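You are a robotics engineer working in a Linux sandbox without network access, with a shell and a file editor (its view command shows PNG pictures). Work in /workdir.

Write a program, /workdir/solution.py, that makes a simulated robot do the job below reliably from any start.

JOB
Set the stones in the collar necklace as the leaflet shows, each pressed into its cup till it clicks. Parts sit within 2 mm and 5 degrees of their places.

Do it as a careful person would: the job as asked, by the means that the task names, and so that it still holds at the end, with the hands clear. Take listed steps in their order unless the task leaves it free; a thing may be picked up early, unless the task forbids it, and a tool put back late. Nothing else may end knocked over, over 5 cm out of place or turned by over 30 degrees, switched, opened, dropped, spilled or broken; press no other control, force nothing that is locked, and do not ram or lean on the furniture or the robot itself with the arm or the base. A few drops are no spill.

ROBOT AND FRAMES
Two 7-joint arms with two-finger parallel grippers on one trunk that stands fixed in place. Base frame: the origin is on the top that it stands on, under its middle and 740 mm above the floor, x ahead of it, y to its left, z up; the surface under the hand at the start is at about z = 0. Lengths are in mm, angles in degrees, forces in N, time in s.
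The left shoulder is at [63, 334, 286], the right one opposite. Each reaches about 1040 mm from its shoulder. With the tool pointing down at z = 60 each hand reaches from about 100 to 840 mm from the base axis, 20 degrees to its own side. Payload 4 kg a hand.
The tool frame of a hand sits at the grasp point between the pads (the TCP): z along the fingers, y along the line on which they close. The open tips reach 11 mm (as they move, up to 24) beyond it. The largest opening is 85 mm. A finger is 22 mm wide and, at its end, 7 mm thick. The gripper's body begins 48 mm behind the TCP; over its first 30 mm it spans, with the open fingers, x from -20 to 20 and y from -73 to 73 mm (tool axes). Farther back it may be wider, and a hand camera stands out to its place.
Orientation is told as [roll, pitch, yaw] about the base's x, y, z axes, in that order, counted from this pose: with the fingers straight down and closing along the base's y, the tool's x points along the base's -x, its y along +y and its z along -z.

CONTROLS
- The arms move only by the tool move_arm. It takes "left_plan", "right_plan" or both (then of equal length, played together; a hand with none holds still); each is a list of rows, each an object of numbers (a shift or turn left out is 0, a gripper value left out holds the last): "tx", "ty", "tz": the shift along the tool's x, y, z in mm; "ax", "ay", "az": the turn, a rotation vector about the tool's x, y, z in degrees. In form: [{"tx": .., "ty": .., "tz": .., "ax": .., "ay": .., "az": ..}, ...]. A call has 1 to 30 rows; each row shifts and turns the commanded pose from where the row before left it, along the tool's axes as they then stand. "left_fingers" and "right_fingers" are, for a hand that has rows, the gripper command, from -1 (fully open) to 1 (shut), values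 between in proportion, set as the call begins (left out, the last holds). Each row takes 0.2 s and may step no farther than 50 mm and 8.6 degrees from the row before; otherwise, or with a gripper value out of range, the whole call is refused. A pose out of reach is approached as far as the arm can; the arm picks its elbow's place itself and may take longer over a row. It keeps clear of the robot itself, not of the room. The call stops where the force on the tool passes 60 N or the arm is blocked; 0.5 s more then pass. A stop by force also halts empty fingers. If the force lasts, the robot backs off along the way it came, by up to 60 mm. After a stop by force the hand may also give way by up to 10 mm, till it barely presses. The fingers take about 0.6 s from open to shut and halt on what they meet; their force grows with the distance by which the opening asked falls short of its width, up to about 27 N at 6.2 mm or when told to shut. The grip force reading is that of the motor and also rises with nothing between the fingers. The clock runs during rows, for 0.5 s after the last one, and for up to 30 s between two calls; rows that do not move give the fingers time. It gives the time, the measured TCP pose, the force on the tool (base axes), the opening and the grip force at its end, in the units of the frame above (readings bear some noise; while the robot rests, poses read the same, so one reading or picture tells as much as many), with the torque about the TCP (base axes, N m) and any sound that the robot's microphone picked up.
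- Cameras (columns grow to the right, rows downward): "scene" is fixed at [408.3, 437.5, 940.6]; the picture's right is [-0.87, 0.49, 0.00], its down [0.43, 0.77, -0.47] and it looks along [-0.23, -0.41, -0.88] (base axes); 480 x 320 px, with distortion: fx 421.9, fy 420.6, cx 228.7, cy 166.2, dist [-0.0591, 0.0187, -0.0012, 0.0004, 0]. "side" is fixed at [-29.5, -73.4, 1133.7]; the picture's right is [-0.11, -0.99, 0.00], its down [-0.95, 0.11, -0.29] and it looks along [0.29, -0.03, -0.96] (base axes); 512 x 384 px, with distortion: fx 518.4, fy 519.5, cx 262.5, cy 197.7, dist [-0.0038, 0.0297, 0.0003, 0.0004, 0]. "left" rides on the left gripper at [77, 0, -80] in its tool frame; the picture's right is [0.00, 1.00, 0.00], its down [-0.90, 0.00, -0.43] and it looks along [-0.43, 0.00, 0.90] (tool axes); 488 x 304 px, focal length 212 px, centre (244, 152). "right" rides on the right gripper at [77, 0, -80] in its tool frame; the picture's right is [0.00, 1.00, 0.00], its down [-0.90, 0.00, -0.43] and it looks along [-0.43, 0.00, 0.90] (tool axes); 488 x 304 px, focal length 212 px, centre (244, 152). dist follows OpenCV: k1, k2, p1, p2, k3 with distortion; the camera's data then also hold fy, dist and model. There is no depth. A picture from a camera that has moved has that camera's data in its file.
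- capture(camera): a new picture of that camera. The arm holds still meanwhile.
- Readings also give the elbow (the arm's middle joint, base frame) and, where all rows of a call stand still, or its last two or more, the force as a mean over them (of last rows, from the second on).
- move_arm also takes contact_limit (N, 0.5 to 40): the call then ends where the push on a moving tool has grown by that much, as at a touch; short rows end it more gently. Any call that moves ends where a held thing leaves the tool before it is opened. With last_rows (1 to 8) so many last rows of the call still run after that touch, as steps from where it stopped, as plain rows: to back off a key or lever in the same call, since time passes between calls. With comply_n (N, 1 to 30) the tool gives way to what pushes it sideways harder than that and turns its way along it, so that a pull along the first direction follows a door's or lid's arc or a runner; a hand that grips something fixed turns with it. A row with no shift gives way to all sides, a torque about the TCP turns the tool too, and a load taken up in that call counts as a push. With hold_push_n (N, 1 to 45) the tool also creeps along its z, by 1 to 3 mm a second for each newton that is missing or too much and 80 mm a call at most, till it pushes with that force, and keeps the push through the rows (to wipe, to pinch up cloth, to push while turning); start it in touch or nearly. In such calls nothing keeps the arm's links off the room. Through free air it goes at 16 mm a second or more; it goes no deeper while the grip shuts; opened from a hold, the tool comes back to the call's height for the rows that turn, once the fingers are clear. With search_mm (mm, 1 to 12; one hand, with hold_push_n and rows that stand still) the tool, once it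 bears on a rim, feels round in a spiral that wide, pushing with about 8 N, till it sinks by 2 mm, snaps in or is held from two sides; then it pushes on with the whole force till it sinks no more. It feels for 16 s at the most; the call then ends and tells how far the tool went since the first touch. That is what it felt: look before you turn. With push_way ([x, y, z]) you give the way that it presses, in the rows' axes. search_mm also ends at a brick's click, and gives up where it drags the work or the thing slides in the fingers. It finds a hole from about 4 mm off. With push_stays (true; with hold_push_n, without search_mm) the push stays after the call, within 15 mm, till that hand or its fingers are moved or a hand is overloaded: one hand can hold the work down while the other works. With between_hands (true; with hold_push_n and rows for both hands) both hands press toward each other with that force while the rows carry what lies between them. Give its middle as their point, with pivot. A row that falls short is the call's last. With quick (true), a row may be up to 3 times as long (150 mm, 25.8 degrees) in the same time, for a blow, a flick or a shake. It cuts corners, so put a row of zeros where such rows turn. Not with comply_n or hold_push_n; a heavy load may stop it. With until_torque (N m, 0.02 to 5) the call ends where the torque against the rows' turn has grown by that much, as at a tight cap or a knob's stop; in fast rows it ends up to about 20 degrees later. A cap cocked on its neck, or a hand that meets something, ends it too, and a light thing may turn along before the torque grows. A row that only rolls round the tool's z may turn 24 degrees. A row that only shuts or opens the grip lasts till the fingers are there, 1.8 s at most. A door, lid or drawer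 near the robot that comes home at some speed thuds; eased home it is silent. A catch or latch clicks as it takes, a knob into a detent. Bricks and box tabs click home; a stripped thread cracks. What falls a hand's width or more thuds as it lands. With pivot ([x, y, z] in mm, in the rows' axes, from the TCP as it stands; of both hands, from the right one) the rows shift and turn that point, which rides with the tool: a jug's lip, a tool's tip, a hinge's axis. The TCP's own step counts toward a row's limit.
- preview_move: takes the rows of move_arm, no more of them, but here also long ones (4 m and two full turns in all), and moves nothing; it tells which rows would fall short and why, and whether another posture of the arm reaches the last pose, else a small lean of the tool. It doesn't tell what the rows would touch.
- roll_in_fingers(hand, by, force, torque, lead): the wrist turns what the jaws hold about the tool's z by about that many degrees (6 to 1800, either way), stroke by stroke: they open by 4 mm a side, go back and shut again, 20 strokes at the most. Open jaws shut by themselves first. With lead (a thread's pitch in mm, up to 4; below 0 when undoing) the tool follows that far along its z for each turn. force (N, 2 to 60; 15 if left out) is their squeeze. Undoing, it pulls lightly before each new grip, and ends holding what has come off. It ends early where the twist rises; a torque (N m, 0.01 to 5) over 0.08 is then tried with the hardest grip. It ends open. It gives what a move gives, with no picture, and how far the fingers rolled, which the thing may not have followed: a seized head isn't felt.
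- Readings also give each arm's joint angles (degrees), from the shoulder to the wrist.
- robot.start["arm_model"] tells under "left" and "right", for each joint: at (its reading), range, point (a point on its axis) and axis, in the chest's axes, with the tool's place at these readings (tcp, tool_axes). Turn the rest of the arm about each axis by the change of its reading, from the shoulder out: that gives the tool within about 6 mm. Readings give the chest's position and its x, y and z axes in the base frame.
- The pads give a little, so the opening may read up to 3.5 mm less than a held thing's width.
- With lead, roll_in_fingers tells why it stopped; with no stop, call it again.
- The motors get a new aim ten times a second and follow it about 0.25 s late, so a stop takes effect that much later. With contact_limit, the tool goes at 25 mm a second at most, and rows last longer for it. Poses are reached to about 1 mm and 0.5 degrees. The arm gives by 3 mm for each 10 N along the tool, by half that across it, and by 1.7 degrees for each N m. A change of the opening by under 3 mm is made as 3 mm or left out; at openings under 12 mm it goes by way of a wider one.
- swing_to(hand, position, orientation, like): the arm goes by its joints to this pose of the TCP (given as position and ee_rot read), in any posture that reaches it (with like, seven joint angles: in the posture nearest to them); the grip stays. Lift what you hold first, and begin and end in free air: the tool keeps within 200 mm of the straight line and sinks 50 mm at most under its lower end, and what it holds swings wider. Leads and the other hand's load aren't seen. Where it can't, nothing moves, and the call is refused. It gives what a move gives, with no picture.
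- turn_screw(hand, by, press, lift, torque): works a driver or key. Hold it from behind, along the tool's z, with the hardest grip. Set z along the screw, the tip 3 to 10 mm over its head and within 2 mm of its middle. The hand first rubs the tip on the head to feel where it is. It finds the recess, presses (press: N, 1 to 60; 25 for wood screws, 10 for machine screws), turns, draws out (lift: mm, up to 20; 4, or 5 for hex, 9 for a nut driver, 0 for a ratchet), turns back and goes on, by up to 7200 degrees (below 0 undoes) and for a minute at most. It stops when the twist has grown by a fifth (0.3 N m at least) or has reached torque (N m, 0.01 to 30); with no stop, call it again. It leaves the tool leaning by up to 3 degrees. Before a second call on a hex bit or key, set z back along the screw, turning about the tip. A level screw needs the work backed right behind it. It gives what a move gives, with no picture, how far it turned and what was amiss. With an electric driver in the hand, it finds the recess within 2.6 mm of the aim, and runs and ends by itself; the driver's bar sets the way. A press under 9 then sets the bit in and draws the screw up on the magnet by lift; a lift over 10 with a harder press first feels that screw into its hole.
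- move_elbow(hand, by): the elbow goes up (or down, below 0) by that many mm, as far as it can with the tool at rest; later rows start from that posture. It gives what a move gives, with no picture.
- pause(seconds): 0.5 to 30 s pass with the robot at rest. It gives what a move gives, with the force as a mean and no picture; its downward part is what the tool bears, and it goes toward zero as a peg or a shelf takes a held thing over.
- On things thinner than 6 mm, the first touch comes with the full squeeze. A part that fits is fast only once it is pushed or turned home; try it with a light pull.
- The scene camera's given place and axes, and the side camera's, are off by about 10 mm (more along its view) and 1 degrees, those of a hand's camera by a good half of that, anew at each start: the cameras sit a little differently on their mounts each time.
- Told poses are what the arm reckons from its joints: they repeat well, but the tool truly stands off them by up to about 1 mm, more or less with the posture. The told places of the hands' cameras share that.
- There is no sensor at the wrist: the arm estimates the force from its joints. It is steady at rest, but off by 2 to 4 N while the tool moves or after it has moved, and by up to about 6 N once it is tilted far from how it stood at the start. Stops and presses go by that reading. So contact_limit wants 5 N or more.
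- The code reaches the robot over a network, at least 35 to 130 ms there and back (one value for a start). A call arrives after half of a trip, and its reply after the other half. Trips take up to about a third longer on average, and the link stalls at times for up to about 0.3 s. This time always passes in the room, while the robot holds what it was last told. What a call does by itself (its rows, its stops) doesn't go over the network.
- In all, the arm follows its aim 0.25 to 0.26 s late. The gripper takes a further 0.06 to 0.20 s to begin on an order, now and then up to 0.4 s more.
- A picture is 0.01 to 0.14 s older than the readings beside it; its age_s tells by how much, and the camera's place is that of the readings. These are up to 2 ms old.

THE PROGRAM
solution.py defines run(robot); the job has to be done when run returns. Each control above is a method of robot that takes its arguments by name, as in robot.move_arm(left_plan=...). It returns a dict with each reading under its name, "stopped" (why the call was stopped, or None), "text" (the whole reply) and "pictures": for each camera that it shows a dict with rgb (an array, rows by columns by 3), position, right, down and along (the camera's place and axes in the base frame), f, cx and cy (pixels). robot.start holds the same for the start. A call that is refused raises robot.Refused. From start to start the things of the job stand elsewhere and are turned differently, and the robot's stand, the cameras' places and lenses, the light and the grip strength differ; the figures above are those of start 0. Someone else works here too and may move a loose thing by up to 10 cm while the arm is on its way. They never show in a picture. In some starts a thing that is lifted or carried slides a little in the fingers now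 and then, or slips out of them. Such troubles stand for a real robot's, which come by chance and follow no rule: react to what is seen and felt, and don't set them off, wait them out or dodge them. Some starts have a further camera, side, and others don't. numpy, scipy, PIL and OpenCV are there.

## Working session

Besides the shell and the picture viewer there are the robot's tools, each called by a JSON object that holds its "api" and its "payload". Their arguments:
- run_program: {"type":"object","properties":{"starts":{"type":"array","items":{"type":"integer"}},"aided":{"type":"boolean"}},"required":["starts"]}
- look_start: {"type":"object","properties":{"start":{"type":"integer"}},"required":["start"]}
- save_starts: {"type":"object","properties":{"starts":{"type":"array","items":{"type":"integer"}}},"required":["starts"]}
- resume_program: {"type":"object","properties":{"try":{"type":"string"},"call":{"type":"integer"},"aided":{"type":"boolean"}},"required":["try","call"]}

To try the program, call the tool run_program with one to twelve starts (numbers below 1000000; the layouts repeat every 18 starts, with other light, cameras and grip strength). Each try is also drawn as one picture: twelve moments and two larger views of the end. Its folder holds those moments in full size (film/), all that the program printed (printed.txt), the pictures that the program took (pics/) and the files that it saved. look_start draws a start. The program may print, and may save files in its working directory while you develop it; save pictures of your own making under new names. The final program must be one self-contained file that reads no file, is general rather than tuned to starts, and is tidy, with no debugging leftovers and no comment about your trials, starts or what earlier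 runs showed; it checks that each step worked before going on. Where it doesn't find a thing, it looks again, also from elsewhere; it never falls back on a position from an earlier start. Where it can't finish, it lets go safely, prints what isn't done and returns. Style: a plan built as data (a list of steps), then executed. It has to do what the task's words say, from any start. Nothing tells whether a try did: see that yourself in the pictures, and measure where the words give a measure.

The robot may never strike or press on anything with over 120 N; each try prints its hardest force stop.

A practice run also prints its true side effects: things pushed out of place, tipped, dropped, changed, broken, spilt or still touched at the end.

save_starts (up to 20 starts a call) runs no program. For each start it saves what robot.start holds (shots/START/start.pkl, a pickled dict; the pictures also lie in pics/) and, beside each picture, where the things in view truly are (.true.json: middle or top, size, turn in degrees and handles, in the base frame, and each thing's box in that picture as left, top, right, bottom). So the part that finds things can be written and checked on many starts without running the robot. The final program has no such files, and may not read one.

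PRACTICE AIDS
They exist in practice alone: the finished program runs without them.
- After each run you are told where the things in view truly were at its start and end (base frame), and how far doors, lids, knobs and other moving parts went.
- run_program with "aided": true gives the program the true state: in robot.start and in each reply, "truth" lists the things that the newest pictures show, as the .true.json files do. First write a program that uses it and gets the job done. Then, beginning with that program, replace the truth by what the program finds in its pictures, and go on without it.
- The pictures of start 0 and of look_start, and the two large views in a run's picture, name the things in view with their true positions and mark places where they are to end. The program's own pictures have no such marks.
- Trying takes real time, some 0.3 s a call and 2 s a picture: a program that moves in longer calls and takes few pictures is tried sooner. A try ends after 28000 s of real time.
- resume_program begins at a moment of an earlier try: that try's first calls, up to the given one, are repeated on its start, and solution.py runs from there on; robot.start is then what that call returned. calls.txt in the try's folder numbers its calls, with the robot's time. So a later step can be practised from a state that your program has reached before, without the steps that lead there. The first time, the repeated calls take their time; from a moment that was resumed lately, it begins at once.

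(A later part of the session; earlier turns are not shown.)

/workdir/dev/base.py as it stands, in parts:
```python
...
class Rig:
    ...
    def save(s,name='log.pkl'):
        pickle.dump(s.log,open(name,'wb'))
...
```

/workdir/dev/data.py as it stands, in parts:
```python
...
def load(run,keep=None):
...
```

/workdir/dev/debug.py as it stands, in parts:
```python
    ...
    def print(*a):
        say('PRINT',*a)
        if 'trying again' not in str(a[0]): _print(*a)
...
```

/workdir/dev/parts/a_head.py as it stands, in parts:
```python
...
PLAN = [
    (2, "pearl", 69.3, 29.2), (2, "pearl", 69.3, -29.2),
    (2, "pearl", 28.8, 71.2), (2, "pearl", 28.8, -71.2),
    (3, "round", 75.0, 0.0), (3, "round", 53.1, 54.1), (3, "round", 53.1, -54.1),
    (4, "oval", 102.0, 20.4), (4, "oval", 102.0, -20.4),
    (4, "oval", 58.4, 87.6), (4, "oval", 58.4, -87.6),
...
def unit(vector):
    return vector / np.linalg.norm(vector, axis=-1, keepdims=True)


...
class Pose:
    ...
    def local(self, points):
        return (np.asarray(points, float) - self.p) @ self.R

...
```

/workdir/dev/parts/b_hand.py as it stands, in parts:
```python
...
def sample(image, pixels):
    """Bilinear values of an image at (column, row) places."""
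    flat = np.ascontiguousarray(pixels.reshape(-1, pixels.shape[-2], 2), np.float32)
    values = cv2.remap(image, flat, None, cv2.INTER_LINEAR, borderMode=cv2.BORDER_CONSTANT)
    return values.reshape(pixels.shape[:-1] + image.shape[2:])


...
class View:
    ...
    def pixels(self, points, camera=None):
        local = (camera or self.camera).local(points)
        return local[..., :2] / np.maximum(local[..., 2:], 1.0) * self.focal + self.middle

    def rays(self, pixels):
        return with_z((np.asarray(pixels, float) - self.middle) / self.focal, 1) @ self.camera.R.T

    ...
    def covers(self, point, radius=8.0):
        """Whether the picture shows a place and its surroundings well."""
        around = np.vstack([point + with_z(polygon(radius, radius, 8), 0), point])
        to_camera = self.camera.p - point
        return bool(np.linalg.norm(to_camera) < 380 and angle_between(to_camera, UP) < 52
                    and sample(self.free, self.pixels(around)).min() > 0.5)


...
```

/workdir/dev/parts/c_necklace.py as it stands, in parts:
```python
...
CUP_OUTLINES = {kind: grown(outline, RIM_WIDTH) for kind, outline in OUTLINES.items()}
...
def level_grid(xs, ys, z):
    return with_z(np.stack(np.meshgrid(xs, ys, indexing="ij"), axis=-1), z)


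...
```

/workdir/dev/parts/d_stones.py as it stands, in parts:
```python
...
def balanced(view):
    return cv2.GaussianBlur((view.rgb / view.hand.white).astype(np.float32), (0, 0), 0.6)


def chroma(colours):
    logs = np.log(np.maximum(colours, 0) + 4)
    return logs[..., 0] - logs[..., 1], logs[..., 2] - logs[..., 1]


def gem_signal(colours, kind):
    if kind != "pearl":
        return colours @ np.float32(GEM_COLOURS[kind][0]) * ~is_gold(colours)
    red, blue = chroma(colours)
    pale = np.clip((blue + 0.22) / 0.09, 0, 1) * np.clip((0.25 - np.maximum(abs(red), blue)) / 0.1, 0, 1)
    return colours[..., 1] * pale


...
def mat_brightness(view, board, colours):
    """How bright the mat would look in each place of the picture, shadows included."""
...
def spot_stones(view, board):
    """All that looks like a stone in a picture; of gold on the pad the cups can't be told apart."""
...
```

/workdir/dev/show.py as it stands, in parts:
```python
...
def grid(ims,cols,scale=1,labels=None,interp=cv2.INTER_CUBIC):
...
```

View /workdir/runs/013_start0/film.png

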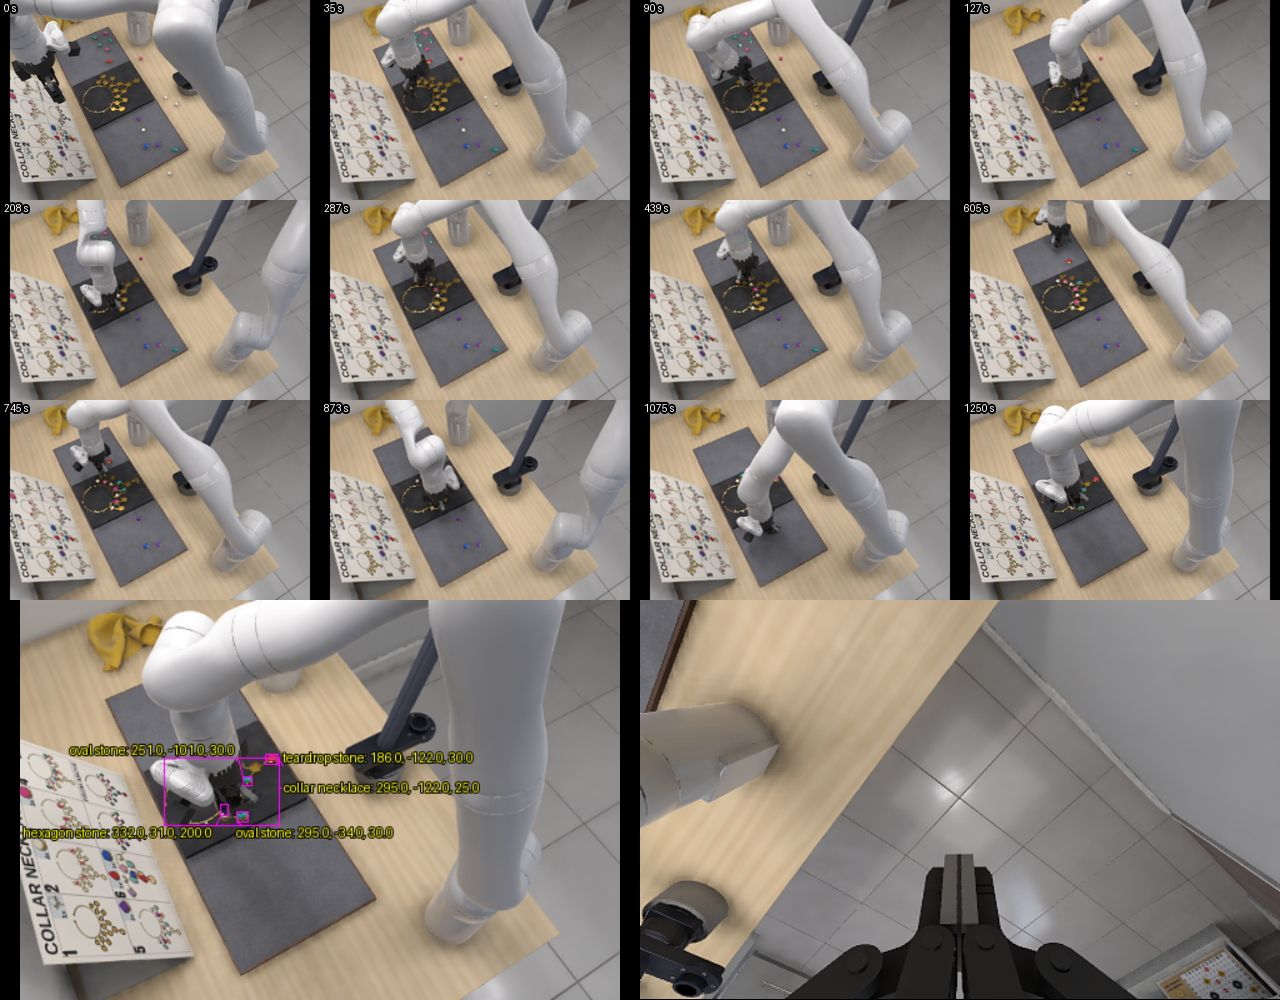

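```bash
cd /workdir; for r in 014 015 016 017 018; do echo == $r; cat runs/${r}_start0/printed.txt | cut -c1-220; done; cat dev/show.py dev/vis.py dev/w5.py dev/w6.py dev/w7.py
```

```text
== 014
[ 281.2 -146.7   72.4] 0.0 5]
left_finger_gap: 0.0
left_finger_force: 21.9
left_joint angles: [91.4, 50.7, 47.2, 89.3, -41.9, 58.8, -17.1]
left_elbow: [58.9, 1.2, 549.0]
right_position: [-165.1, -520.3, 300.9]
right_ee_rot: [0.0, 0.0, -50.1]
right_wrist_force: [0.0, 0.8, 0.1]
right_ft_torque: [-0.16, 0.01, -0.03]
right_finger_gap: 0.0
right_finger_force: 21.9
right_joint angles: [-50.0, -15.0, 75.9, 110.0, 15.1, 74.3, -108.9]
right_elbow: [-14.1, -258.0, 693.9]
left joints allow a turn about the tool's z of: [270.0, -170.0]
chest position: [0.1, 0.1, 285.9]
chest axes: [[1.0, 0.0, 0.0], [0.0, 1.0, 0.0], [0.0, 0.0, 1.0]]
top 61.6 [-0.3  0.1  1.2]
Traceback (most recent call last):
  File "solution.py", line 1585, in run
    print(rows,F,h.told.p,h.force,h.sounds,LAST[0]['text'][-900:])
    ~~~~~^^^^^^^^^^^^^^^^^^^^^^^^^^^^^^^^^^^^^^^^^^^^^^^^^^^^^^^^^
  File "solution.py", line 1548, in print
    if 'trying again' not in a[0]: _print(*a)
       ^^^^^^^^^^^^^^^^^^^^^^^^^^
TypeError: argument of type 'int' is not iterable
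== 015
top 61.7 [-0.9  0.2  0.6]
3 26 [ 281.4 -147.    61.2] [-5.   7.6 24.6] [] 94.1 [('left_mean force', [-3.88, 5.77, 18.14]), ('right_mean force', [0.04, 0.79, 0.06])]
pause [ 281.5 -147.1   61.1] [-4.7  7.3 24.3] []
top 61.7 [-0.2 -0.6  0. ]
10 26 [ 281.5 -147.5   60.8] [-4.3  6.5 25.1] [] 100.5 [('left_mean force', [-4.22, 6.51, 22.84]), ('right_mean force', [0.05, 0.74, 0.07])]
pause [ 281.6 -147.6   60.8] [-4.8  7.  25.7] []
top 61.5 [ 0.8 -0.1  0.2]
3 34 [ 281.2 -147.7   61. ] [-4.4  8.8 29.8] [] 105.7 [('left_mean force', [-2.92, 6.31, 20.32]), ('right_mean force', [0.01, 0.72, 0.08])]
pause [ 281.3 -147.8   60.8] [-4.2  8.8 29.7] []
== 016
top [ 281.4 -147.1   61.7] [-0.9  0.2  0.6]
3 [0.00 0.00 0.00] [0.00 0.00 -0.20] [-1.70 1.60 5.60] [0.02, -0.13, 0.0] []
3 [-0.12 0.21 0.00] [0.00 0.00 -0.20] [-1.60 1.60 5.60] [0.02, -0.11, 0.03] []
4 [-0.22 0.42 0.00] [-0.10 0.10 -0.30] [-1.30 1.20 7.30] [0.09, -0.24, -0.09] []
5 [-0.28 0.57 0.00] [-0.10 0.10 -0.30] [-1.30 1.70 9.30] [0.09, -0.19, -0.09] []
6 [-0.34 0.80 0.00] [-0.10 0.10 -0.40] [-1.80 2.10 11.4] [0.12, -0.22, -0.08] []
7 [-0.48 1.08 0.00] [-0.10 0.00 -0.40] [-2.00 2.60 13.1] [0.15, -0.18, -0.09] []
8 [-0.65 1.44 0.00] [0.00 0.20 -0.50] [-2.40 1.80 14.6] [0.18, -0.16, -0.05] []
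9 [-0.87 1.68 0.00] [-0.10 0.20 -0.50] [-1.30 0.90 13.7] [0.15, -0.19, -0.05] []
10 [-0.93 1.78 0.00] [-0.10 0.20 -0.50] [-1.40 1.30 15.7] [0.18, -0.18, -0.06] []
11 [-1.00 1.95 0.00] [-0.10 0.20 -0.50] [-1.80 2.10 17.5] [0.17, -0.21, -0.06] []
12 [-1.14 2.23 0.00] [-0.10 0.20 -0.60] [-2.00 2.70 19.4] [0.17, -0.18, -0.06] []
== 017
top [ 281.4 -147.1   61.7] [-0.9  0.2  0.6]
4 [0.00 0.00 0.00] [0.00 0.00 -0.20] [-2.00 2.10 7.50] [0.06, -0.14, 0.03] []
8 [-0.17 0.29 0.00] [0.00 0.10 -0.40] [-3.50 4.60 15.4] [0.09, -0.12, 0.01] []
11 [-0.56 0.94 0.00] [0.00 0.10 -0.50] [-2.70 5.30 20.3] [0.09, -0.05, 0.07] []
13 [-0.83 1.71 0.00] [0.00 0.00 -0.80] [-1.60 2.80 21.3] [0.4, 0.02, 0.06] []
14 [-0.93 2.10 0.00] [0.00 0.10 -0.90] [-1.90 3.30 23.3] [0.42, 0.03, 0.08] []
15 [-1.08 2.56 0.00] [0.00 0.10 -1.00] [-2.20 3.90 25.5] [0.44, 0.06, 0.08] []
16 [-1.28 3.12 0.00] [-0.20 0.30 -1.80] [-1.00 2.00 23.6] [0.31, 0.14, 0.05] ['snap']
== 018
[83.3, 49.8, 34.6, 82.1, -30.8, 57.4, 3.5]
top [ 298.9 -173.    61.8] [-0.8  0.   1.1]
{'hold_push_n': 42} [0.10 -0.20 -1.60] [-8.10 13.1 39.7] [0.33, 0.02, -0.01] ['snap'] 0.0 None
up [0.10 0.80 -1.00] [-0.30 -1.40 0.50] [0.23, -0.03, -0.13] ['snap'] 0.0 None
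import sys,cv2,numpy as np
def grid(ims,cols,scale=1,labels=None,interp=cv2.INTER_CUBIC):
    ims=[cv2.resize(i,None,fx=scale,fy=scale,interpolation=interp) for i in ims]
    H=max(i.shape[0] for i in ims);W=max(i.shape[1] for i in ims)
    rows=(len(ims)+cols-1)//cols
    m=np.zeros((rows*H,cols*W,3),np.uint8)
    for k,i in enumerate(ims):
        i=i.copy()
        if labels: cv2.putText(i,str(labels[k]),(3,14),0,0.45,(255,255,0),1)
        m[k//cols*H:k//cols*H+i.shape[0],k%cols*W:k%cols*W+i.shape[1]]=i
    return m
def save(name,m): cv2.imwrite(name,np.ascontiguousarray(m[...,::-1]))
from data import *
def overlay(sg,kind,pose):
    col,gem,gold=sg.debug; im=np.clip(col*1.2,0,255).astype('u1').transpose(1,0,2).copy()
    for m,c in ((gem,(255,0,0)),(gold,(0,0,255))):
        cs,_=cv2.findContours(np.ascontiguousarray(m.T).astype('u1'),cv2.RETR_EXTERNAL,cv2.CHAIN_APPROX_NONE); cv2.drawContours(im,cs,-1,c,1)
    if pose is not None:
        sh=SHAPES[kind]; n=len(OUTLINES[kind]); L=sg.eye.local(pose(sh.corners)); q=((L[:,:2]/L[:,2:]*sg.distance+sg.HALF)/sg.CELL).astype('f4')
        for part in (q[:3*n],q[3*n:]): cv2.polylines(im,[np.round(cv2.convexHull(part)*16).astype('i4')],True,(0,255,0),1,cv2.LINE_AA,4)
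    return im[24:-24,24:-24]
from data import *
ims=[];lab=[]
for s in (3,7,0,1,4,6,9,13):
    r=f'013_start{s}'; which=cups_at(r); done=set()
    for v in load(r,lambda e:'held' in e):
        i=which(v.tag); _,k,u,w=PLAN[i]; place=np.array([u,w,RIM_Z])
        m=measure_cup(v,brightness(v),v.board,k,place,2.5)
        key=(i,round(v.tool.p[0]/8),round(v.tool.p[1]/8))
        if m is None and key not in done and sum(x[0]==i for x in done)<2:
            done.add(key)
            g=level_grid(np.arange(-24,24,0.3)+u,np.arange(-24,24,0.3)+w,RIM_Z); im=sample(v.rgb,v.pixels(v.board(g))).copy()
            cv2.polylines(im,[np.round((CUP_OUTLINES[k][:,::-1]+24)/0.3*16).astype('i4')],True,(0,255,0),1,cv2.LINE_AA,4)
            ims.append(im); lab.append(f'{s} #{v.tag} {v.side[0]}')
print(len(ims)); save('a.png',grid(ims[:48],8,1.1,lab))
from vis import *
ims=[];lab=[]
for s in (3,7,0,1,4,6,9,13):
    r=f'013_start{s}'; which=cups_at(r); done=set()
    for v in load(r,lambda e:'held' in e):
        i=which(v.tag); k=v.e['kind']; held=Pose(*v.e['held'])
        if i in done or k=='pearl' and s>3: continue
        done.add(i)
        sg=Sighting(v,v.tool(held(MIDDLE)),k,False,SHAPES[k].radius+4); m=measure_held(v,k,held)
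        im=overlay(sg,k,v.tool@held); ims.append(np.clip(im*1.3,0,255).astype('u1')); lab.append(f'{s} #{v.tag} '+(f'{(m[0].p-held.p)[0]:.1f} c{m[1]:.2f}' if m else ''))
print(len(ims)); save('a.png',grid(ims[:63],9,1.15,lab))
from data import *
D=[]
for s in (3,7,0,1,4,6,9,13):
    r=f'013_start{s}'; last=None
    for v in load(r,lambda e:'held' in e):
        held=Pose(*v.e['held']); t=truth_in_hand(v); d=t[0]-held([0,0,6])
        if last is None or not np.allclose(last,held.p): 
            D.append(d)
            if abs(d).max()>2 or t[1]>3: print(s,v.tag,v.e['kind'],d,t[1],held.p)
        last=held.p
D=np.array(D); print(len(D),np.median(D,axis=0),np.percentile(abs(D),[50,90],axis=0))
```

```bash
cd /workdir/dev; sed -i 's/held=Pose(\*v.e\[.held.\]); t=truth_in_hand(v); d=t\[0\]-held(\[0,0,6\])/held=Pose(*v.e["held"]); TRUTH[0]=v.truth or []; t=truth_in_hand(v)\n        if t=="": continue\n        d=t[0]-held([0,0,6])/' w7.py; python w7.py; grep -h "  top" ../runs/013*/dbg.txt | awk '{gsub(/[\[\]]/,""); print $5}' | sort -n | uniq -c | tr '\n' ' '; echo; grep -h -A1 "  seat" ../runs/013*/dbg.txt | grep -B1 search | cut -c1-150 | grep -v '^--' | head -60
```

```text
3 85 pearl [ 2.69 -1.11 -0.4 ] 0 [ 0.04  0.   26.73]
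3 112 pearl [ 2.4  -0.56 -0.11] 0 [ 0.12 -0.   26.53]
3 166 pearl [ 3.32 -0.65 -0.51] 0 [ 0.01  0.   26.73]
3 230 pearl [-0.64  2.68 -0.  ] 0 [ 0.04 -0.   26.33]
3 250 pearl [-0.65  2.41 -0.29] 0 [-0.74 -0.   26.43]
3 302 round [ 2.07 -0.7  -0.4 ] 0 [ 0.09  0.   26.74]
0 216 round [ 3.08 -0.42 -3.18] 0 [ 1.1   0.   29.43]
0 506 oval [-0.61  0.22  2.4 ] 0 [ 7.79 -0.   26.53]
0 734 square [-2.15 -0.12 -0.5 ] 1 [-0.76  0.   26.73]
1 56 pearl [ 0.06 -0.05 -0.5 ] 4 [ 0.16  0.   26.23]
4 413 round [ 1.31 -0.09  2.41] 0 [ 0.27  0.   26.23]
6 334 round [ 1.95 -0.81 -3.39] 0 [-0.75  0.   29.23]
6 361 round [ 2.81 -0.57 -3.28] 0 [-0.68  0.   29.03]
6 388 round [ 2.63 -0.29 -2.88] 0 [-1.32  0.   29.12]
6 1277 hexagon [ 1.33 -2.05 -0.21] 0 [ 0.04  0.   26.23]
9 275 pearl [-3.6   2.01  0.59] 0 [-2.24  0.   26.53]
9 332 pearl [-3.27  1.71  0.11] 0 [-0.15  0.   26.03]
9 524 round [-1.47  0.68  1.3 ] 24 [ 0.62  0.   26.14]
218 [ 0.3  -0.17 -0.1 ] [[0.64 0.4  0.3 ]
 [1.69 1.21 0.82]]
      2 -1.10       1 -0.90       2 -0.80       2 -0.70       7 -0.60       6 -0.50      24 -0.40      21 -0.30      28 -0.20      36 -0.10       2 -0.00      24 0.00      25 0.10      14 0.20       1 0.30       2 0.40 
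#392   seat True [-0.57 -0.08 -1.19] [0.30 0.70 0.40] ()
#393   search [-2.22 -1.60 -1.39] [0.20 1.00 1.00] stopped in row 3 (right hand): it sank and bears again, or is held from two sides; the commanded po
#398   seat True [0.05 0.52 -2.19] [0.40 1.00 0.50] ()
#399   search [0.18 0.13 -0.89] [-0.10 -1.80 1.00] stopped in row 3 (right hand): it sank and bears again, or is held from two sides; the commanded po
#404   seat True [-0.46 0.47 -1.19] [-2.10 -0.20 2.00] ()
#405   search [2.05 1.74 -1.19] [3.20 -2.70 -0.20] stopped in row 3 (right hand): it sank and bears again, or is held from two sides; the commanded po
#172   seat True [-0.83 -0.54 -0.60] [-1.00 -0.10 1.20] ()
#173   search [-3.37 -0.70 -0.60] [-0.30 -1.00 0.50] stopped in row 3 (left hand): it sank and bears again, or is held from two sides; the commanded p
#178   seat True [-0.73 0.13 -0.70] [-1.30 1.20 0.10] ()
#179   search [-3.55 2.17 -0.70] [-1.50 2.60 0.50] stopped in row 3 (left hand): it sank and bears again, or is held from two sides; the commanded pos
#75   seat True [0.15 1.07 -1.00] [-0.30 1.00 1.20] ()
#76   search [-1.62 1.10 0.10] [1.50 -0.80 2.40] stopped in row 3 (right hand): it sank and bears again, or is held from two sides; the commanded pose
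#122   seat True [0.60 0.05 -1.20] [-1.00 0.30 1.40] ()
#123   search [-0.90 0.24 -0.30] [2.90 0.10 0.00] stopped in row 3 (right hand): it sank and bears again, or is held from two sides; the commanded pos
#252   seat True [0.28 -0.23 -1.50] [-0.10 -1.00 0.60] ()
#253   search [1.51 -2.07 0.40] [-0.80 -0.80 0.30] stopped in row 3 (right hand): it sank and bears again, or is held from two sides; the commanded po
#330   seat True [0.43 -0.52 -1.44] [1.30 -1.00 -0.90] ()
#331   search [0.02 1.60 -1.59] [2.30 -1.70 -1.70] stopped in row 3 (left hand): it sank and bears again, or is held from two sides; the commanded pos
#336   seat True [0.38 -0.58 -1.35] [2.20 -1.10 1.30] ()
#337   search [-0.93 2.52 -1.93] [1.70 -1.40 -0.70] stopped in row 3 (left hand): it sank and bears again, or is held from two sides; the commanded po
#213   seat True [-1.31 -1.22 -1.49] [-0.20 0.20 2.70] ()
#214   search [-3.24 1.62 0.57] [-2.60 3.20 3.70] stopped in row 3 (left hand): it sank and bears again, or is held from two sides; the commanded pose
#241   seat False [0.87 0.48 -1.58] [1.80 0.80 7.30] ()
#242   search [0.87 0.62 -1.68] [-0.10 1.20 2.30] stopped in row 3 (left hand): it sank and bears again, or is held from two sides; the commanded pose
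#527   seat True [0.62 -0.49 -0.93] [0.00 3.30 -0.30] ()
#528   search [3.23 2.53 0.25] [-2.30 2.90 0.40] stopped in row 3 (left hand): it sank and bears again, or is held from two sides; the commanded pose 
#663   seat True [0.57 0.16 -1.80] [-1.00 1.10 -0.80] ()
#664   search [3.76 2.41 -1.60] [-3.50 4.00 2.60] stopped in row 3 (left hand): it sank and bears again, or is held from two sides; the commanded pose
#669   seat True [-0.24 -0.29 -2.10] [0.40 1.80 -0.30] ()
#670   search [1.86 1.62 -1.60] [-4.40 4.20 2.80] stopped in row 3 (left hand): it sank and bears again, or is held from two sides; the commanded pose
#1165   seat True [0.25 -0.19 -1.00] [-2.30 2.80 -3.00] ()
#1166   search [-3.58 1.35 0.30] [-0.80 1.90 8.80] None
#65   seat True [0.93 0.83 -1.60] [0.00 -0.70 0.30] ()
#66   search [-0.69 -1.74 -0.40] [-0.20 -0.40 0.80] stopped in row 3 (right hand): it sank and bears again, or is held from two sides; the commanded p
#159   seat True [0.97 -0.93 -2.00] [0.40 -0.30 -0.70] ()
#160   search [0.07 0.90 -0.60] [0.00 -0.20 -1.20] stopped in row 3 (left hand): it sank and bears again, or is held from two sides; the commanded pos
#545   seat True [0.42 0.44 -0.70] [0.60 0.20 -1.20] ()
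#546   search [-3.21 2.27 -1.91] [-2.40 2.10 -0.90] stopped in row 3 (left hand): it sank and bears again, or is held from two sides; the commanded po
#142   seat True [-0.50 0.22 -1.00] [-0.90 1.30 3.00] ()
#143   search [1.14 2.63 -1.00] [-1.20 2.00 2.30] stopped in row 3 (left hand): it sank and bears again, or is held from two sides; the commanded pose
#148   seat True [-0.32 -0.13 -0.90] [0.40 2.10 2.90] ()
#149   search [0.27 1.89 -0.80] [0.40 1.20 0.50] stopped in row 3 (left hand): it sank and bears again, or is held from two sides; the commanded pose 
#409   seat True [0.10 -0.23 -1.60] [-0.30 1.70 1.90] ()
#410   search [-3.50 0.40 -1.70] [-2.50 3.90 3.70] stopped in row 3 (left hand): it sank and bears again, or is held from two sides; the commanded pos
```

```bash
cd /workdir/runs; grep -h "PRINT" 013*/dbg.txt | sed 's/^#[0-9]* PRINT step [0-9], [a-z]*: //' | cut -c1-230 | sed 's/row [0-9]*/row N/' | sort | uniq -c | sort -rn | head -30; grep -n -B3 -A12 "left the tool" 013_start13/dbg.txt | cut -c1-200 | head -70
```

```text
    121 the cup can't be made out; trying again
     34 the stone didn't snap in; trying again
     10 no loose pearl stone was found; trying again
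      7 stopped in row N (left hand): the held thing left the tool; the commanded pose is now the measured one; trying again
      3 the fingers didn't close on the stone's band; trying again
      1 there is no way to take the pearl stone; trying again
      1 the stone doesn't sink into its cup; trying again
      1 the stone doesn't lie as it did; trying again
      1 the stone can't be measured well; trying again
      1 the left arm fell short at row N (row 3: the arm would meet the robot's body; short by 4.0 mm and 2.0 degrees); trying again
      1 stopped in row N (right hand): the held thing left the tool; the commanded pose is now the measured one; trying again
      1 stopped in row N (left hand): the arm was blocked (arm near the robot's body); the commanded pose is now the measured one; trying again
      1 #869 PRINT Not done: step 4 oval, step 5 square, step 5 square, step 6 teardrop, step 6 hexagon
      1 #867 PRINT Stopped: a oval stone couldn't be set.
      1 #700 PRINT Not done: step 3 round, step 3 round, step 4 oval, step 4 oval, step 4 oval, step 4 oval, step 5 square, step 5 square, step 6 teardrop, step 6 hexagon
      1 #698 PRINT Stopped: a round stone couldn't be set.
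      1 #651 PRINT Not done: step 3 round, step 4 oval, step 4 oval, step 4 oval, step 4 oval, step 5 square, step 5 square, step 6 teardrop, step 6 hexagon
      1 #649 PRINT Stopped: a round stone couldn't be set.
      1 #541 PRINT Not done: step 3 round, step 3 round, step 4 oval, step 4 oval, step 4 oval, step 4 oval, step 5 square, step 5 square, step 6 teardrop, step 6 hexagon
      1 #539 PRINT Stopped: a round stone couldn't be set.
      1 #502 PRINT Not done: step 3 round, step 3 round, step 3 round, step 4 oval, step 4 oval, step 4 oval, step 4 oval, step 5 square, step 5 square, step 6 teardrop, step 6 hexagon
      1 #500 PRINT Stopped: a round stone couldn't be set.
      1 #1501 PRINT Not done: step 6 hexagon
      1 #1499 PRINT Stopped: a hexagon stone couldn't be set.
      1 #1110 PRINT Not done: step 6 hexagon
      1 #1108 PRINT Stopped: a hexagon stone couldn't be set.
      1 #1015 PRINT Not done: step 2 pearl, step 3 round, step 3 round, step 3 round, step 4 oval, step 4 oval, step 4 oval, step 4 oval, step 5 square, step 5 square, step 6 teardrop, step 6 hexagon
      1 #1013 PRINT Stopped: a pearl stone couldn't be set.
87-#210   took [-0.75 -0.31 0.45] gap 13.70 13.52 held [0.00 0.00 26.6] pitch 0.00 0.00 (19.10 60.50 -53.10 86.80 52.90 60.40 77.60)
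88-#213   hover cup None held ([-0.31 -0.00 -0.00] -0.00 0.10) true ([-1.11 -0.12 20.2] 0) [-0.63 0.00 21.0]
89-#216   hover cup None held ([-0.49 -0.00 -0.00] -0.00 0.05) true ([-0.95 -0.13 20.6] 0) [-0.63 0.00 21.0]
90:#218 PRINT step 2, pearl: stopped in row 1 (right hand): the held thing left the tool; the commanded pose is now the measured one; trying again
91-#222 switch to left
92-#229   fit None 1 (round [180.8 -323.0 6.80] 180.00 91.31 0.08) T:roun [179.0, -322.0, 6.0] y-140.0 t180
93-#230    preview (row 12 (row 12: the arm would meet the robot's body; short by 5.0 mm and 7.0 degrees; no clear posture reaches the last pose from here; it does with the tool turned by [-14.0, 6.0,
94-#231    preview (row 21, 22, 23 (row 21: the arm would meet the robot's body; short by 4.0 mm and 7.0 degrees; no clear posture reaches the last pose from here; it does with the tool turned by [-12
95-#234   fit round 2 (round [179.3 -322.0 6.80] 180.00 90.79 0.11) T:roun [179.0, -322.0, 6.0] y-140.0 t180
96-#236   searched [200.0 -330.0 10.0] 250 11
97-#237    preview (row 1, 2, 3, 4, 5, 6, 7, 8 (row 1: the arm would meet the robot's body; short by 4.0 mm and 7.0 degrees; no clear posture reaches the last pose from here; it does with the tool tur
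98-#238    preview (row 13 (row 13: the arm would meet the robot's body; short by 6.0 mm and 0.0 degrees; no clear posture reaches the last pose from here; it does with the tool turned by [-15.0, 0.0,
99-#239    preview (row 1, 2, 3, 4, 5, 6, 7, 8, 9 (row 1: the arm would meet the robot's body; short by 2.0 mm and 7.0 degrees; another posture of the arm reaches the last pose))
100-#240    preview (row 2, 3, 4, 5, 6, 7 (row 2: the arm would meet the robot's body; short by 10.0 mm and 7.0 degrees; another posture of the arm reaches the last pose))
101-#241    preview (row 1, 2, 3, 4, 5, 6, 7, 8, 9, 10, 11 (row 1: the arm would meet the robot's body; short by 2.0 mm and 7.0 degrees; another posture of the arm reaches the last pose))
102-#241 switch to right
```

```bash
cd /workdir/runs; sed -n 100,150p 013_start13/dbg.txt | cut -c1-170; sed -n 215,222p 013_start13/calls.txt | cut -c1-200; grep -B2 -A3 "left the tool" 013_start3/dbg.txt 013_start9/dbg.txt -h | cut -c1-170
```

```text
#240    preview (row 2, 3, 4, 5, 6, 7 (row 2: the arm would meet the robot's body; short by 10.0 mm and 7.0 degrees; another posture of the arm reaches the last pose))
#241    preview (row 1, 2, 3, 4, 5, 6, 7, 8, 9, 10, 11 (row 1: the arm would meet the robot's body; short by 2.0 mm and 7.0 degrees; another posture of the arm reaches th
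#241 switch to right
#249   searched [171.8 -330.0 10.0] 219 11
#252   searched [233.3 -386.7 10.0] 193 11
#255   searched [306.7 -436.7 10.0] 167 11
#258   searched [22.2 -227.8 10.0] 160 11
#261   searched [109.1 -130.0 10.0] 119 11
#264   searched [248.0 -114.0 10.0] 90 11
#267   searched [410.0 -480.0 10.0] 86 11
#268    preview (row 7, 8, 9, 10, 11, 12, 13, 14 (row 7: joint 1 at its end (1 is at the shoulder); short by 9.0 mm and 2.0 degrees; another posture of the arm reaches th
#269    preview (row 6, 7, 8, 9, 10, 11, 12, 13, 14 (row 6: joint 1 at its end (1 is at the shoulder); short by 3.0 mm and 0.0 degrees; another posture of the arm reaches
#270    preview (row 7, 8, 9, 10, 11, 12 (row 7: joint 1 at its end (1 is at the shoulder); short by 27.0 mm and 1.0 degrees; another posture of the arm reaches the last 
#271    preview (row 7, 8, 9, 10, 11, 13 (row 7: joint 1 at its end (1 is at the shoulder); short by 28.0 mm and 1.0 degrees; another posture of the arm reaches the last 
#272    preview (row 6, 7, 8, 9, 10, 11, 12, 13 (row 6: joint 1 at its end (1 is at the shoulder); short by 8.0 mm and 0.0 degrees; another posture of the arm reaches the
#272 switch to left
#276    no way [294.9 -0.03 299.9 270.0 0.00 0.00 0.00] [727.4 -98.6 130.1 214.4 -0.00 15.0 0.00]
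#276    no way [294.9 -0.03 299.9 270.0 0.00 0.00 0.00] [802.7 -95.0 128.1 210.8 0.00 28.0 -0.00]
#276    no way [294.9 -0.03 299.9 270.0 0.00 0.00 0.00] [756.3 -97.1 136.6 212.9 -0.00 15.0 0.00]
#276    no way [294.9 -0.03 299.9 270.0 0.00 0.00 0.00] [707.6 -99.7 101.9 215.5 0.00 28.0 -0.00]
#276    no way [294.9 -0.03 299.9 270.0 0.00 0.00 0.00] [783.9 -97.6 126.0 233.5 0.00 28.0 0.00]
#276   searched [0.00 -490.0 10.0] 85 11
#279   searched [413.3 -136.7 10.0] 79 11
#279    no way [586.9 -56.9 152.0 274.1 -0.00 0.00 -0.00] [239.4 -115.7 136.6 267.6 0.00 15.0 0.00]
#279    no way [586.9 -56.9 152.0 274.1 -0.00 0.00 -0.00] [240.5 -124.0 130.1 275.9 0.00 15.0 0.00]
#282   searched [24.0 78.0 10.0] 62 13
#282    no way [244.9 -90.6 137.0 282.5 -0.00 -15.0 -0.00] [451.0 -88.6 66.0 40.6 -0.00 15.0 0.00]
#282    no way [244.9 -90.6 137.0 282.5 -0.00 -15.0 -0.00] [421.6 -86.6 66.0 58.7 0.00 28.0 0.00]
#282    no way [244.9 -90.6 137.0 282.5 -0.00 -15.0 -0.00] [438.7 -112.7 66.0 304.8 -0.00 28.0 0.00]
#289   searched [124.0 -52.0 10.0] 178 11
#292   searched [22.9 -72.9 10.0] 162 11
#295   searched [272.0 -210.0 10.0] 119 11
#298   searched [10.0 120.0 10.0] 96 11
#301   searched [326.7 96.7 10.0] 51 11
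#304   searched [146.7 -370.0 10.0] 32 11
#307   searched [420.0 -90.0 10.0] 30 11
#307    no way [527.3 -45.9 152.3 126.5 0.00 0.00 0.00] [685.4 -99.2 116.0 236.7 0.00 28.0 -0.00]
#307    no way [527.3 -45.9 152.3 126.5 0.00 0.00 0.00] [728.6 -97.1 126.0 254.6 0.00 28.0 0.00]
#307    no way [527.3 -45.9 152.3 126.5 0.00 0.00 0.00] [712.4 -102.9 101.9 260.3 0.00 28.0 0.00]
#307 switch to right
#314   searched [26.7 -416.7 10.0] 21 11
#317   searched [426.7 -343.3 10.0] 15 11
#320   searched [336.0 318.0 10.0] 6 11
#320    no way [628.5 68.1 136.6 168.8 -0.00 15.0 0.00] [149.4 -101.0 158.2 169.8 0.00 -15.0 0.00]
#320    no way [628.5 68.1 136.6 168.8 -0.00 15.0 0.00] [149.9 -100.6 158.2 149.3 0.00 -15.0 0.00]
#320    no way [628.5 68.1 136.6 168.8 -0.00 15.0 0.00] [116.8 -98.1 170.0 166.9 0.00 -15.0 0.00]
#320    no way [628.5 68.1 136.6 168.8 -0.00 15.0 0.00] [150.7 -100.2 158.2 129.0 -0.00 -15.0 -0.00]
#320    no way [628.5 68.1 136.6 168.8 -0.00 15.0 0.00] [122.4 -92.6 170.0 141.3 0.00 -15.0 0.00]
#320 switch to left
#325    no way [295.1 -0.01 300.2 90.0 -0.00 -0.00 0.00] [748.1 -98.2 116.0 236.1 -0.00 28.0 0.00]
#325    no way [295.1 -0.01 300.2 90.0 -0.00 -0.00 0.00] [730.6 -100.3 101.9 238.2 -0.00 28.0 0.00]
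215 265.8 s move_arm
216 265.8 s capture
217 265.9 s preview_move
218 266.8 s move_arm
219 267.6 s move_arm
220 267.9 s preview_move
221 270.0 s move_arm
222 270.1 s capture
#574   plan set ((l 1.80 0 96) (l 2.50 0 126) (l 2.60 0 66) (l 2.80 0 156) (l 2.90 -10 95) (l 3.00 0 276)) 20
#577   took [-0.42 0.41 0.02] gap 17.10 17.39 held [0.00 0.00 26.5] pitch 0.00 0.00 (21.60 43.30 -23.00 104.80 26.40 37.20 60.90)
#579 PRINT step 3, round: stopped in row 5 (left hand): the held thing left the tool; the commanded pose is now the measured one; trying again
#586   fit round 1 (round [408.7 36.7 15.2] 0.00 -121.20 0.07) T:roun [409.0, 36.0, 16.0] y-79.0 t0
#586   plan set ((l 2.40 0 114) (l 2.40 0 84) (l 2.60 0 144) (l 2.70 0 54) (l 2.90 0 174) (l 3.00 0 264)) 20
#589   fit round 2 (round [408.3 37.3 15.2] 0.00 -31.06 0.06) T:roun [409.0, 36.0, 16.0] y-79.0 t0
--
#119   plan set ((l 3.10 0 74) (r 3.70 0 161) (r 3.70 0 251) (r 3.70 0 281) (r 3.70 0 101) (r 3.70 0 131)) 20
#122   took [-0.31 -0.54 0.25] gap 13.70 13.52 held [0.00 0.00 26.6] pitch 0.00 0.00 (21.90 29.80 -8.60 137.50 18.90 13.70 86.30)
#124 PRINT step 2, pearl: stopped in row 9 (left hand): the held thing left the tool; the commanded pose is now the measured one; trying again
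#131   fit pearl 1 (pearl [378.7 42.2 15.2] 0.00 -12.43 0.04) T:pear [379.0, 42.0, 16.0] y-101.0 t0
#131   plan set ((l 2.50 0 75) (l 2.70 0 105) (l 2.80 0 135) (l 2.90 0 165) (l 3.00 0 195) (l 3.10 0 45)) 20
#134   fit pearl 2 (pearl [378.7 42.2 15.2] 0.00 -12.00 0.04) T:pear [379.0, 42.0, 16.0] y-101.0 t0
--
#206   hover cup None held ([-1.05 -0.00 0.00] -0.00 0.37) true ([-0.05 -0.38 20.4] 0) [0.38 0.00 21.0]
#206 PRINT step 2, pearl: the cup can't be made out; trying again
#209 PRINT step 2, pearl: stopped in row 10 (left hand): the held thing left the tool; the commanded pose is now the measured one; trying again
#213 switch to right
#230 calibrated right [3.96 -1.63 13.1 0.32 -0.11 0.40] [0.00 0.00 -0.03] [399.8 -115.3 0.00] 179.62 0.47
#233   fit pearl 1 (pearl [143.2 248.5 5.20] 0.00 3.09 0.05) T:pear [141.0, 251.0, 6.0] y53.0 t0
--
#503   plan set ((l 1.90 0 195) (l 2.70 0 165) (l 2.70 0 225) (l 2.90 0 135) (l 2.90 0 255) (l 3.20 0 105)) 20
#506   took [0.28 -0.34 -0.18] gap 17.20 17.39 held [0.00 0.00 26.5] pitch 0.00 0.00 (41.60 35.50 -6.30 119.10 8.60 25.50 -23.00)
#508 PRINT step 3, round: stopped in row 7 (left hand): the held thing left the tool; the commanded pose is now the measured one; trying again
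#515   fit round 1 (round [337.3 -44.4 32.2] 0.00 -63.31 0.24) T:roun [337.0, -44.0, 31.0] y-117.0 t26
#515   plan set ((l 2.40 0 185) (l 2.50 0 215) (l 2.70 0 245) (l 3.00 0 275) (l 3.10 0 95) (r 3.30 0 296)) 20
#518   fit round 2 (round [337.7 -44.9 32.2] 0.00 147.26 0.27) T:roun [337.0, -44.0, 31.0] y-117.0 t26
```

```bash
cd /workdir/dev; cat > w8.py <<'E'
from data import *
ims=[];lab=[]
P=np.array([419,-82,28.])
for v in load('013_start13',lambda e:218<e['tag']<330):
    if v.covers(P):
        px=v.pixels(P); x,y=px.round().astype(int)
        st=[s for s in spot_stones(v,v.board) if np.linalg.norm(s.middle-P)<20]
        col=balanced(v); c=col[y,x]
        print(v.tag,v.side,px,np.linalg.norm(v.camera.p-P),v.rgb[y,x],c,chroma(c),gem_signal(col,'pearl')[y,x],mat_brightness(v,v.board,col)[y,x],[(s.kind,s.middle) for s in st],[t for t in (v.truth or []) if 'stone' in t['name'] and np.linalg.norm(t['centre']-P)<10])
        im=cv2.copyMakeBorder(v.rgb,40,40,40,40,0)[y:y+80,x:x+80]; ims.append(im); lab.append(v.tag)
save('a.png',grid(ims,4,3,lab))
E
python w8.py
```

```text
222 right [223.01  95.51] 216.28722253812253 [227 185  86] [228.72 185.21  76.37] (np.float32(0.20698404), np.float32(-0.8561659)) 0.0 81.47324791141584 [] [{'name': 'pearl stone', 'centre': [419.0, -82.0, 28.0], 'size': [14.0, 14.0, 12.0], 'yaw': 142.0, 'tilt': 180, 'foot_top_z': [22.0, 34.0]}]
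264 right [43.7 25.4] 257.9795637189805 [173 141  61] [174.72 141.3   54.45] (np.float32(0.20705462), np.float32(-0.91052485)) 0.0 100.0311368820714 [] [{'name': 'pearl stone', 'centre': [419.0, -82.0, 28.0], 'size': [14.0, 14.0, 12.0], 'yaw': 142.0, 'tilt': 180, 'foot_top_z': [22.0, 34.0]}]
279 left [201.26  44.55] 202.82054795022225 [252 253 252] [252.74 253.35 230.19] (np.float32(-0.0023732185), np.float32(-0.09427738)) 253.34627 92.46306010321075 [] [{'name': 'pearl stone', 'centre': [419.0, -82.0, 28.0], 'size': [14.0, 14.0, 12.0], 'yaw': 142.0, 'tilt': 180, 'foot_top_z': [22.0, 34.0]}]
307 left [248.3   96.93] 204.49184678640742 [53 41 14] [52.16 40.2  11.66] (np.float32(0.23960185), np.float32(-1.0377619)) 0.0 63.25425260207232 [] [{'name': 'pearl stone', 'centre': [419.0, -82.0, 28.0], 'size': [14.0, 14.0, 12.0], 'yaw': 142.0, 'tilt': 180, 'foot_top_z': [22.0, 34.0]}]
```

View /workdir/dev/a.png

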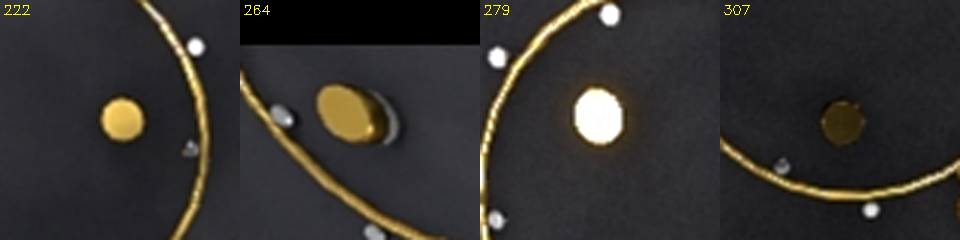

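```bash
cd /workdir/dev; cat > w9.py <<'E'
from data import *
ims=[]
for r,tags in (('013_start0',(0,16)),('013_start13',(221,223))):
  vs=load(r,lambda e:tags[0]<e['tag']<tags[1])
  for v in vs[-2:]:
    g=level_grid(np.arange(-80,195,0.4),np.arange(-115,115,0.4),25.5); im=sample(v.rgb,v.pixels(v.board(g))).copy()
    for _,k,u,w in PLAN:
        cv2.polylines(im,[np.round(((CUP_OUTLINES[k]+(u,w))[:,::-1]+(115,80))/0.4*16).astype('i4')],True,(0,255,0),1,cv2.LINE_AA,4)
    cv2.circle(im,(int(115/.4),int(80/.4)),int(58/.4),(255,0,0),1)
    ims.append(im)
save('a.png',grid(ims,3,1))
E
python w9.py
```

```text
(no output)
```

View /workdir/dev/a.png

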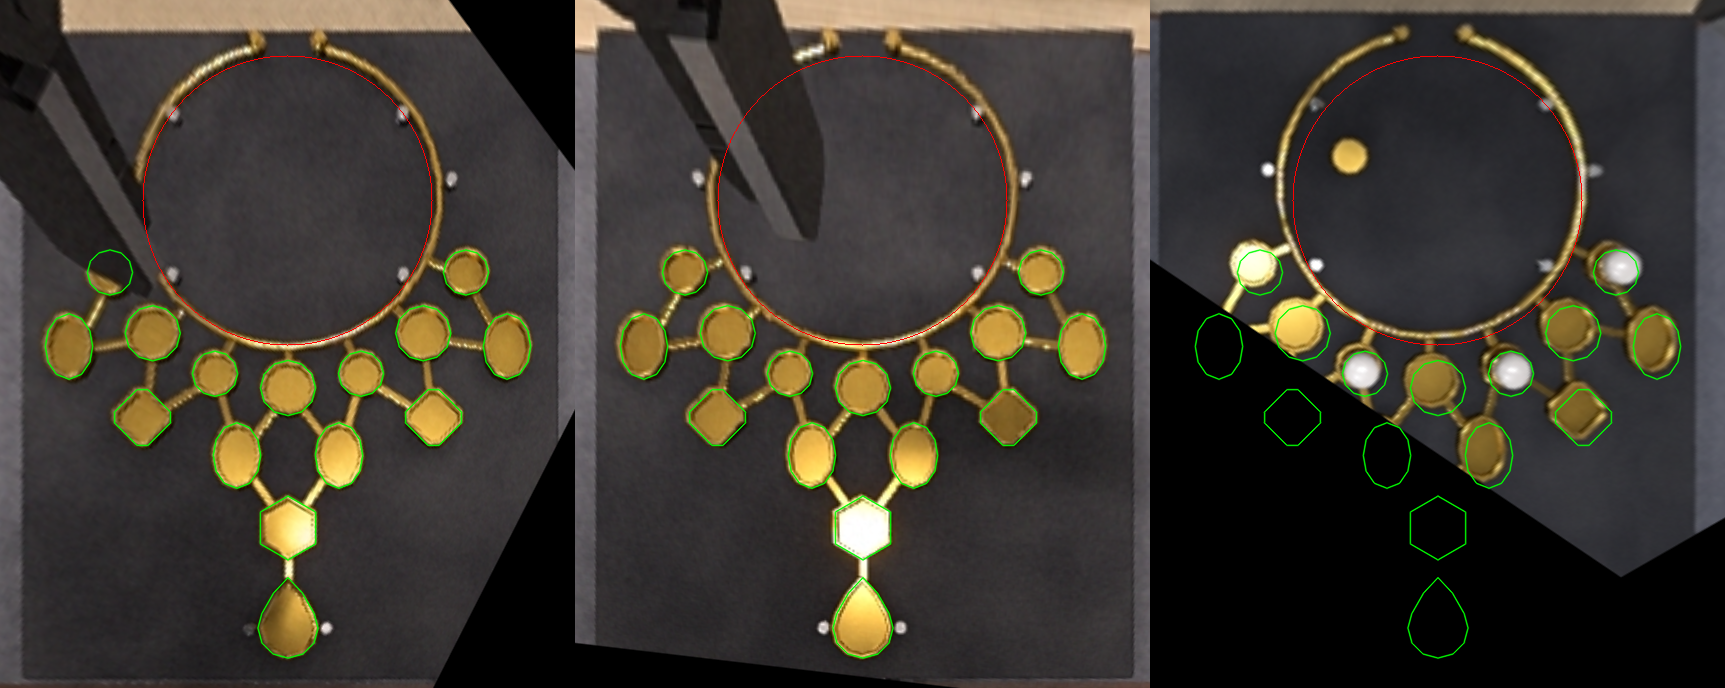

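```bash
cd /workdir/dev; cat > w10.py <<'E'
from data import *
for r in ('013_start0','013_start4','013_start7'):
  vs=load(r,lambda e:4<e['tag']<16)
  for P in ([171,15.5],[171,-15.5],[29.5,46],[-8.5,65.5],[-34.5,46]):
    A=[];b=[];rad=[]
    for v in vs:
        p=v.board(np.array([*P,26.])); px=v.pixels(p)
        if not v.covers(p,3): continue
        x,y=px.round().astype(int); im=v.rgb[y-6:y+7,x-6:x+7].astype(float); w=im[...,2]-np.percentile(im[...,2],30); w=w*(im[...,2]>0.75*im[...,0])
        if w.max()<60: continue
        m=w>0.45*w.max(); yy,xx=np.nonzero(m); c=np.array([xx.mean()+x-6,yy.mean()+y-6]); d=unit(v.rays(c)); M=np.eye(3)-np.outer(d,d); A.append(M); b.append(M@v.camera.p)
        rad.append(np.sqrt(m.sum()/np.pi)*np.linalg.norm(p-v.camera.p)/v.focal)
    if len(A)>1: print(r,P,len(A),vs[0].board.local(np.linalg.solve(sum(A),sum(b))),np.round(rad,1))
E
python w10.py; grep -h -A12 "CUP teardrop" ../runs/013_start[06]/dbg.txt | grep -E "took|seat|top" | cut -c1-150
```

```text
013_start0 [171, 15.5] 3 [171.    15.3   26.16] [2.5 2.4 2.8]
013_start0 [171, -15.5] 3 [170.67 -15.44  26.67] [2.2 2.3 3. ]
013_start0 [29.5, 46] 4 [29.81 46.16 26.73] [2.7 3.3 2.7 2. ]
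013_start0 [-8.5, 65.5] 3 [-8.67 65.13 25.39] [3.  3.1 2.1]
013_start0 [-34.5, 46] 3 [-34.8   46.1   26.14] [3.3 2.9 1.9]
013_start4 [171, 15.5] 3 [171.14  15.4   25.83] [2.7 2.5 2.9]
013_start4 [171, -15.5] 2 [170.9  -15.21  26.96] [2.6 3.1]
013_start4 [29.5, 46] 4 [29.75 46.38 26.35] [3.2 3.6 3.1 2.4]
013_start4 [-8.5, 65.5] 3 [-8.62 65.35 25.25] [3.2 3.6 2.4]
013_start4 [-34.5, 46] 3 [-35.14  46.25  25.08] [3.4 3.6 2.2]
013_start7 [171, 15.5] 3 [170.72  15.49  27.06] [2.3 2.6 2.8]
013_start7 [171, -15.5] 3 [170.84 -15.36  26.05] [2.4 2.1 3.1]
013_start7 [29.5, 46] 4 [30.14 46.14 27.1 ] [2.7 3.2 2.7 2.2]
013_start7 [-8.5, 65.5] 3 [-8.54 65.33 26.1 ] [2.8 3.5 2. ]
013_start7 [-34.5, 46] 3 [-34.61  45.98  26.57] [3.  3.1 2. ]
#758   took [-1.19 -1.41 0.49] gap 18.90 19.32 held [3.86 -1.04 26.4] pitch 0.00 0.00 (69.40 59.00 -10.50 62.10 10.60 59.80 -67.20)
#766   seat True [0.36 1.06 0.31] [-2.40 -0.80 0.70] ()
#770   top [-0.08 0.87 0.00] [-2.40 1.20 1.60] 0.00
#773   top [0.08 1.35 0.10] [-0.20 0.00 1.90] 0.00
#842   took [0.97 -0.86 1.59] gap 18.90 19.32 held [3.86 -1.04 26.4] pitch 0.00 0.00 (70.60 60.20 2.60 57.80 -2.70 61.70 -55.30)
```

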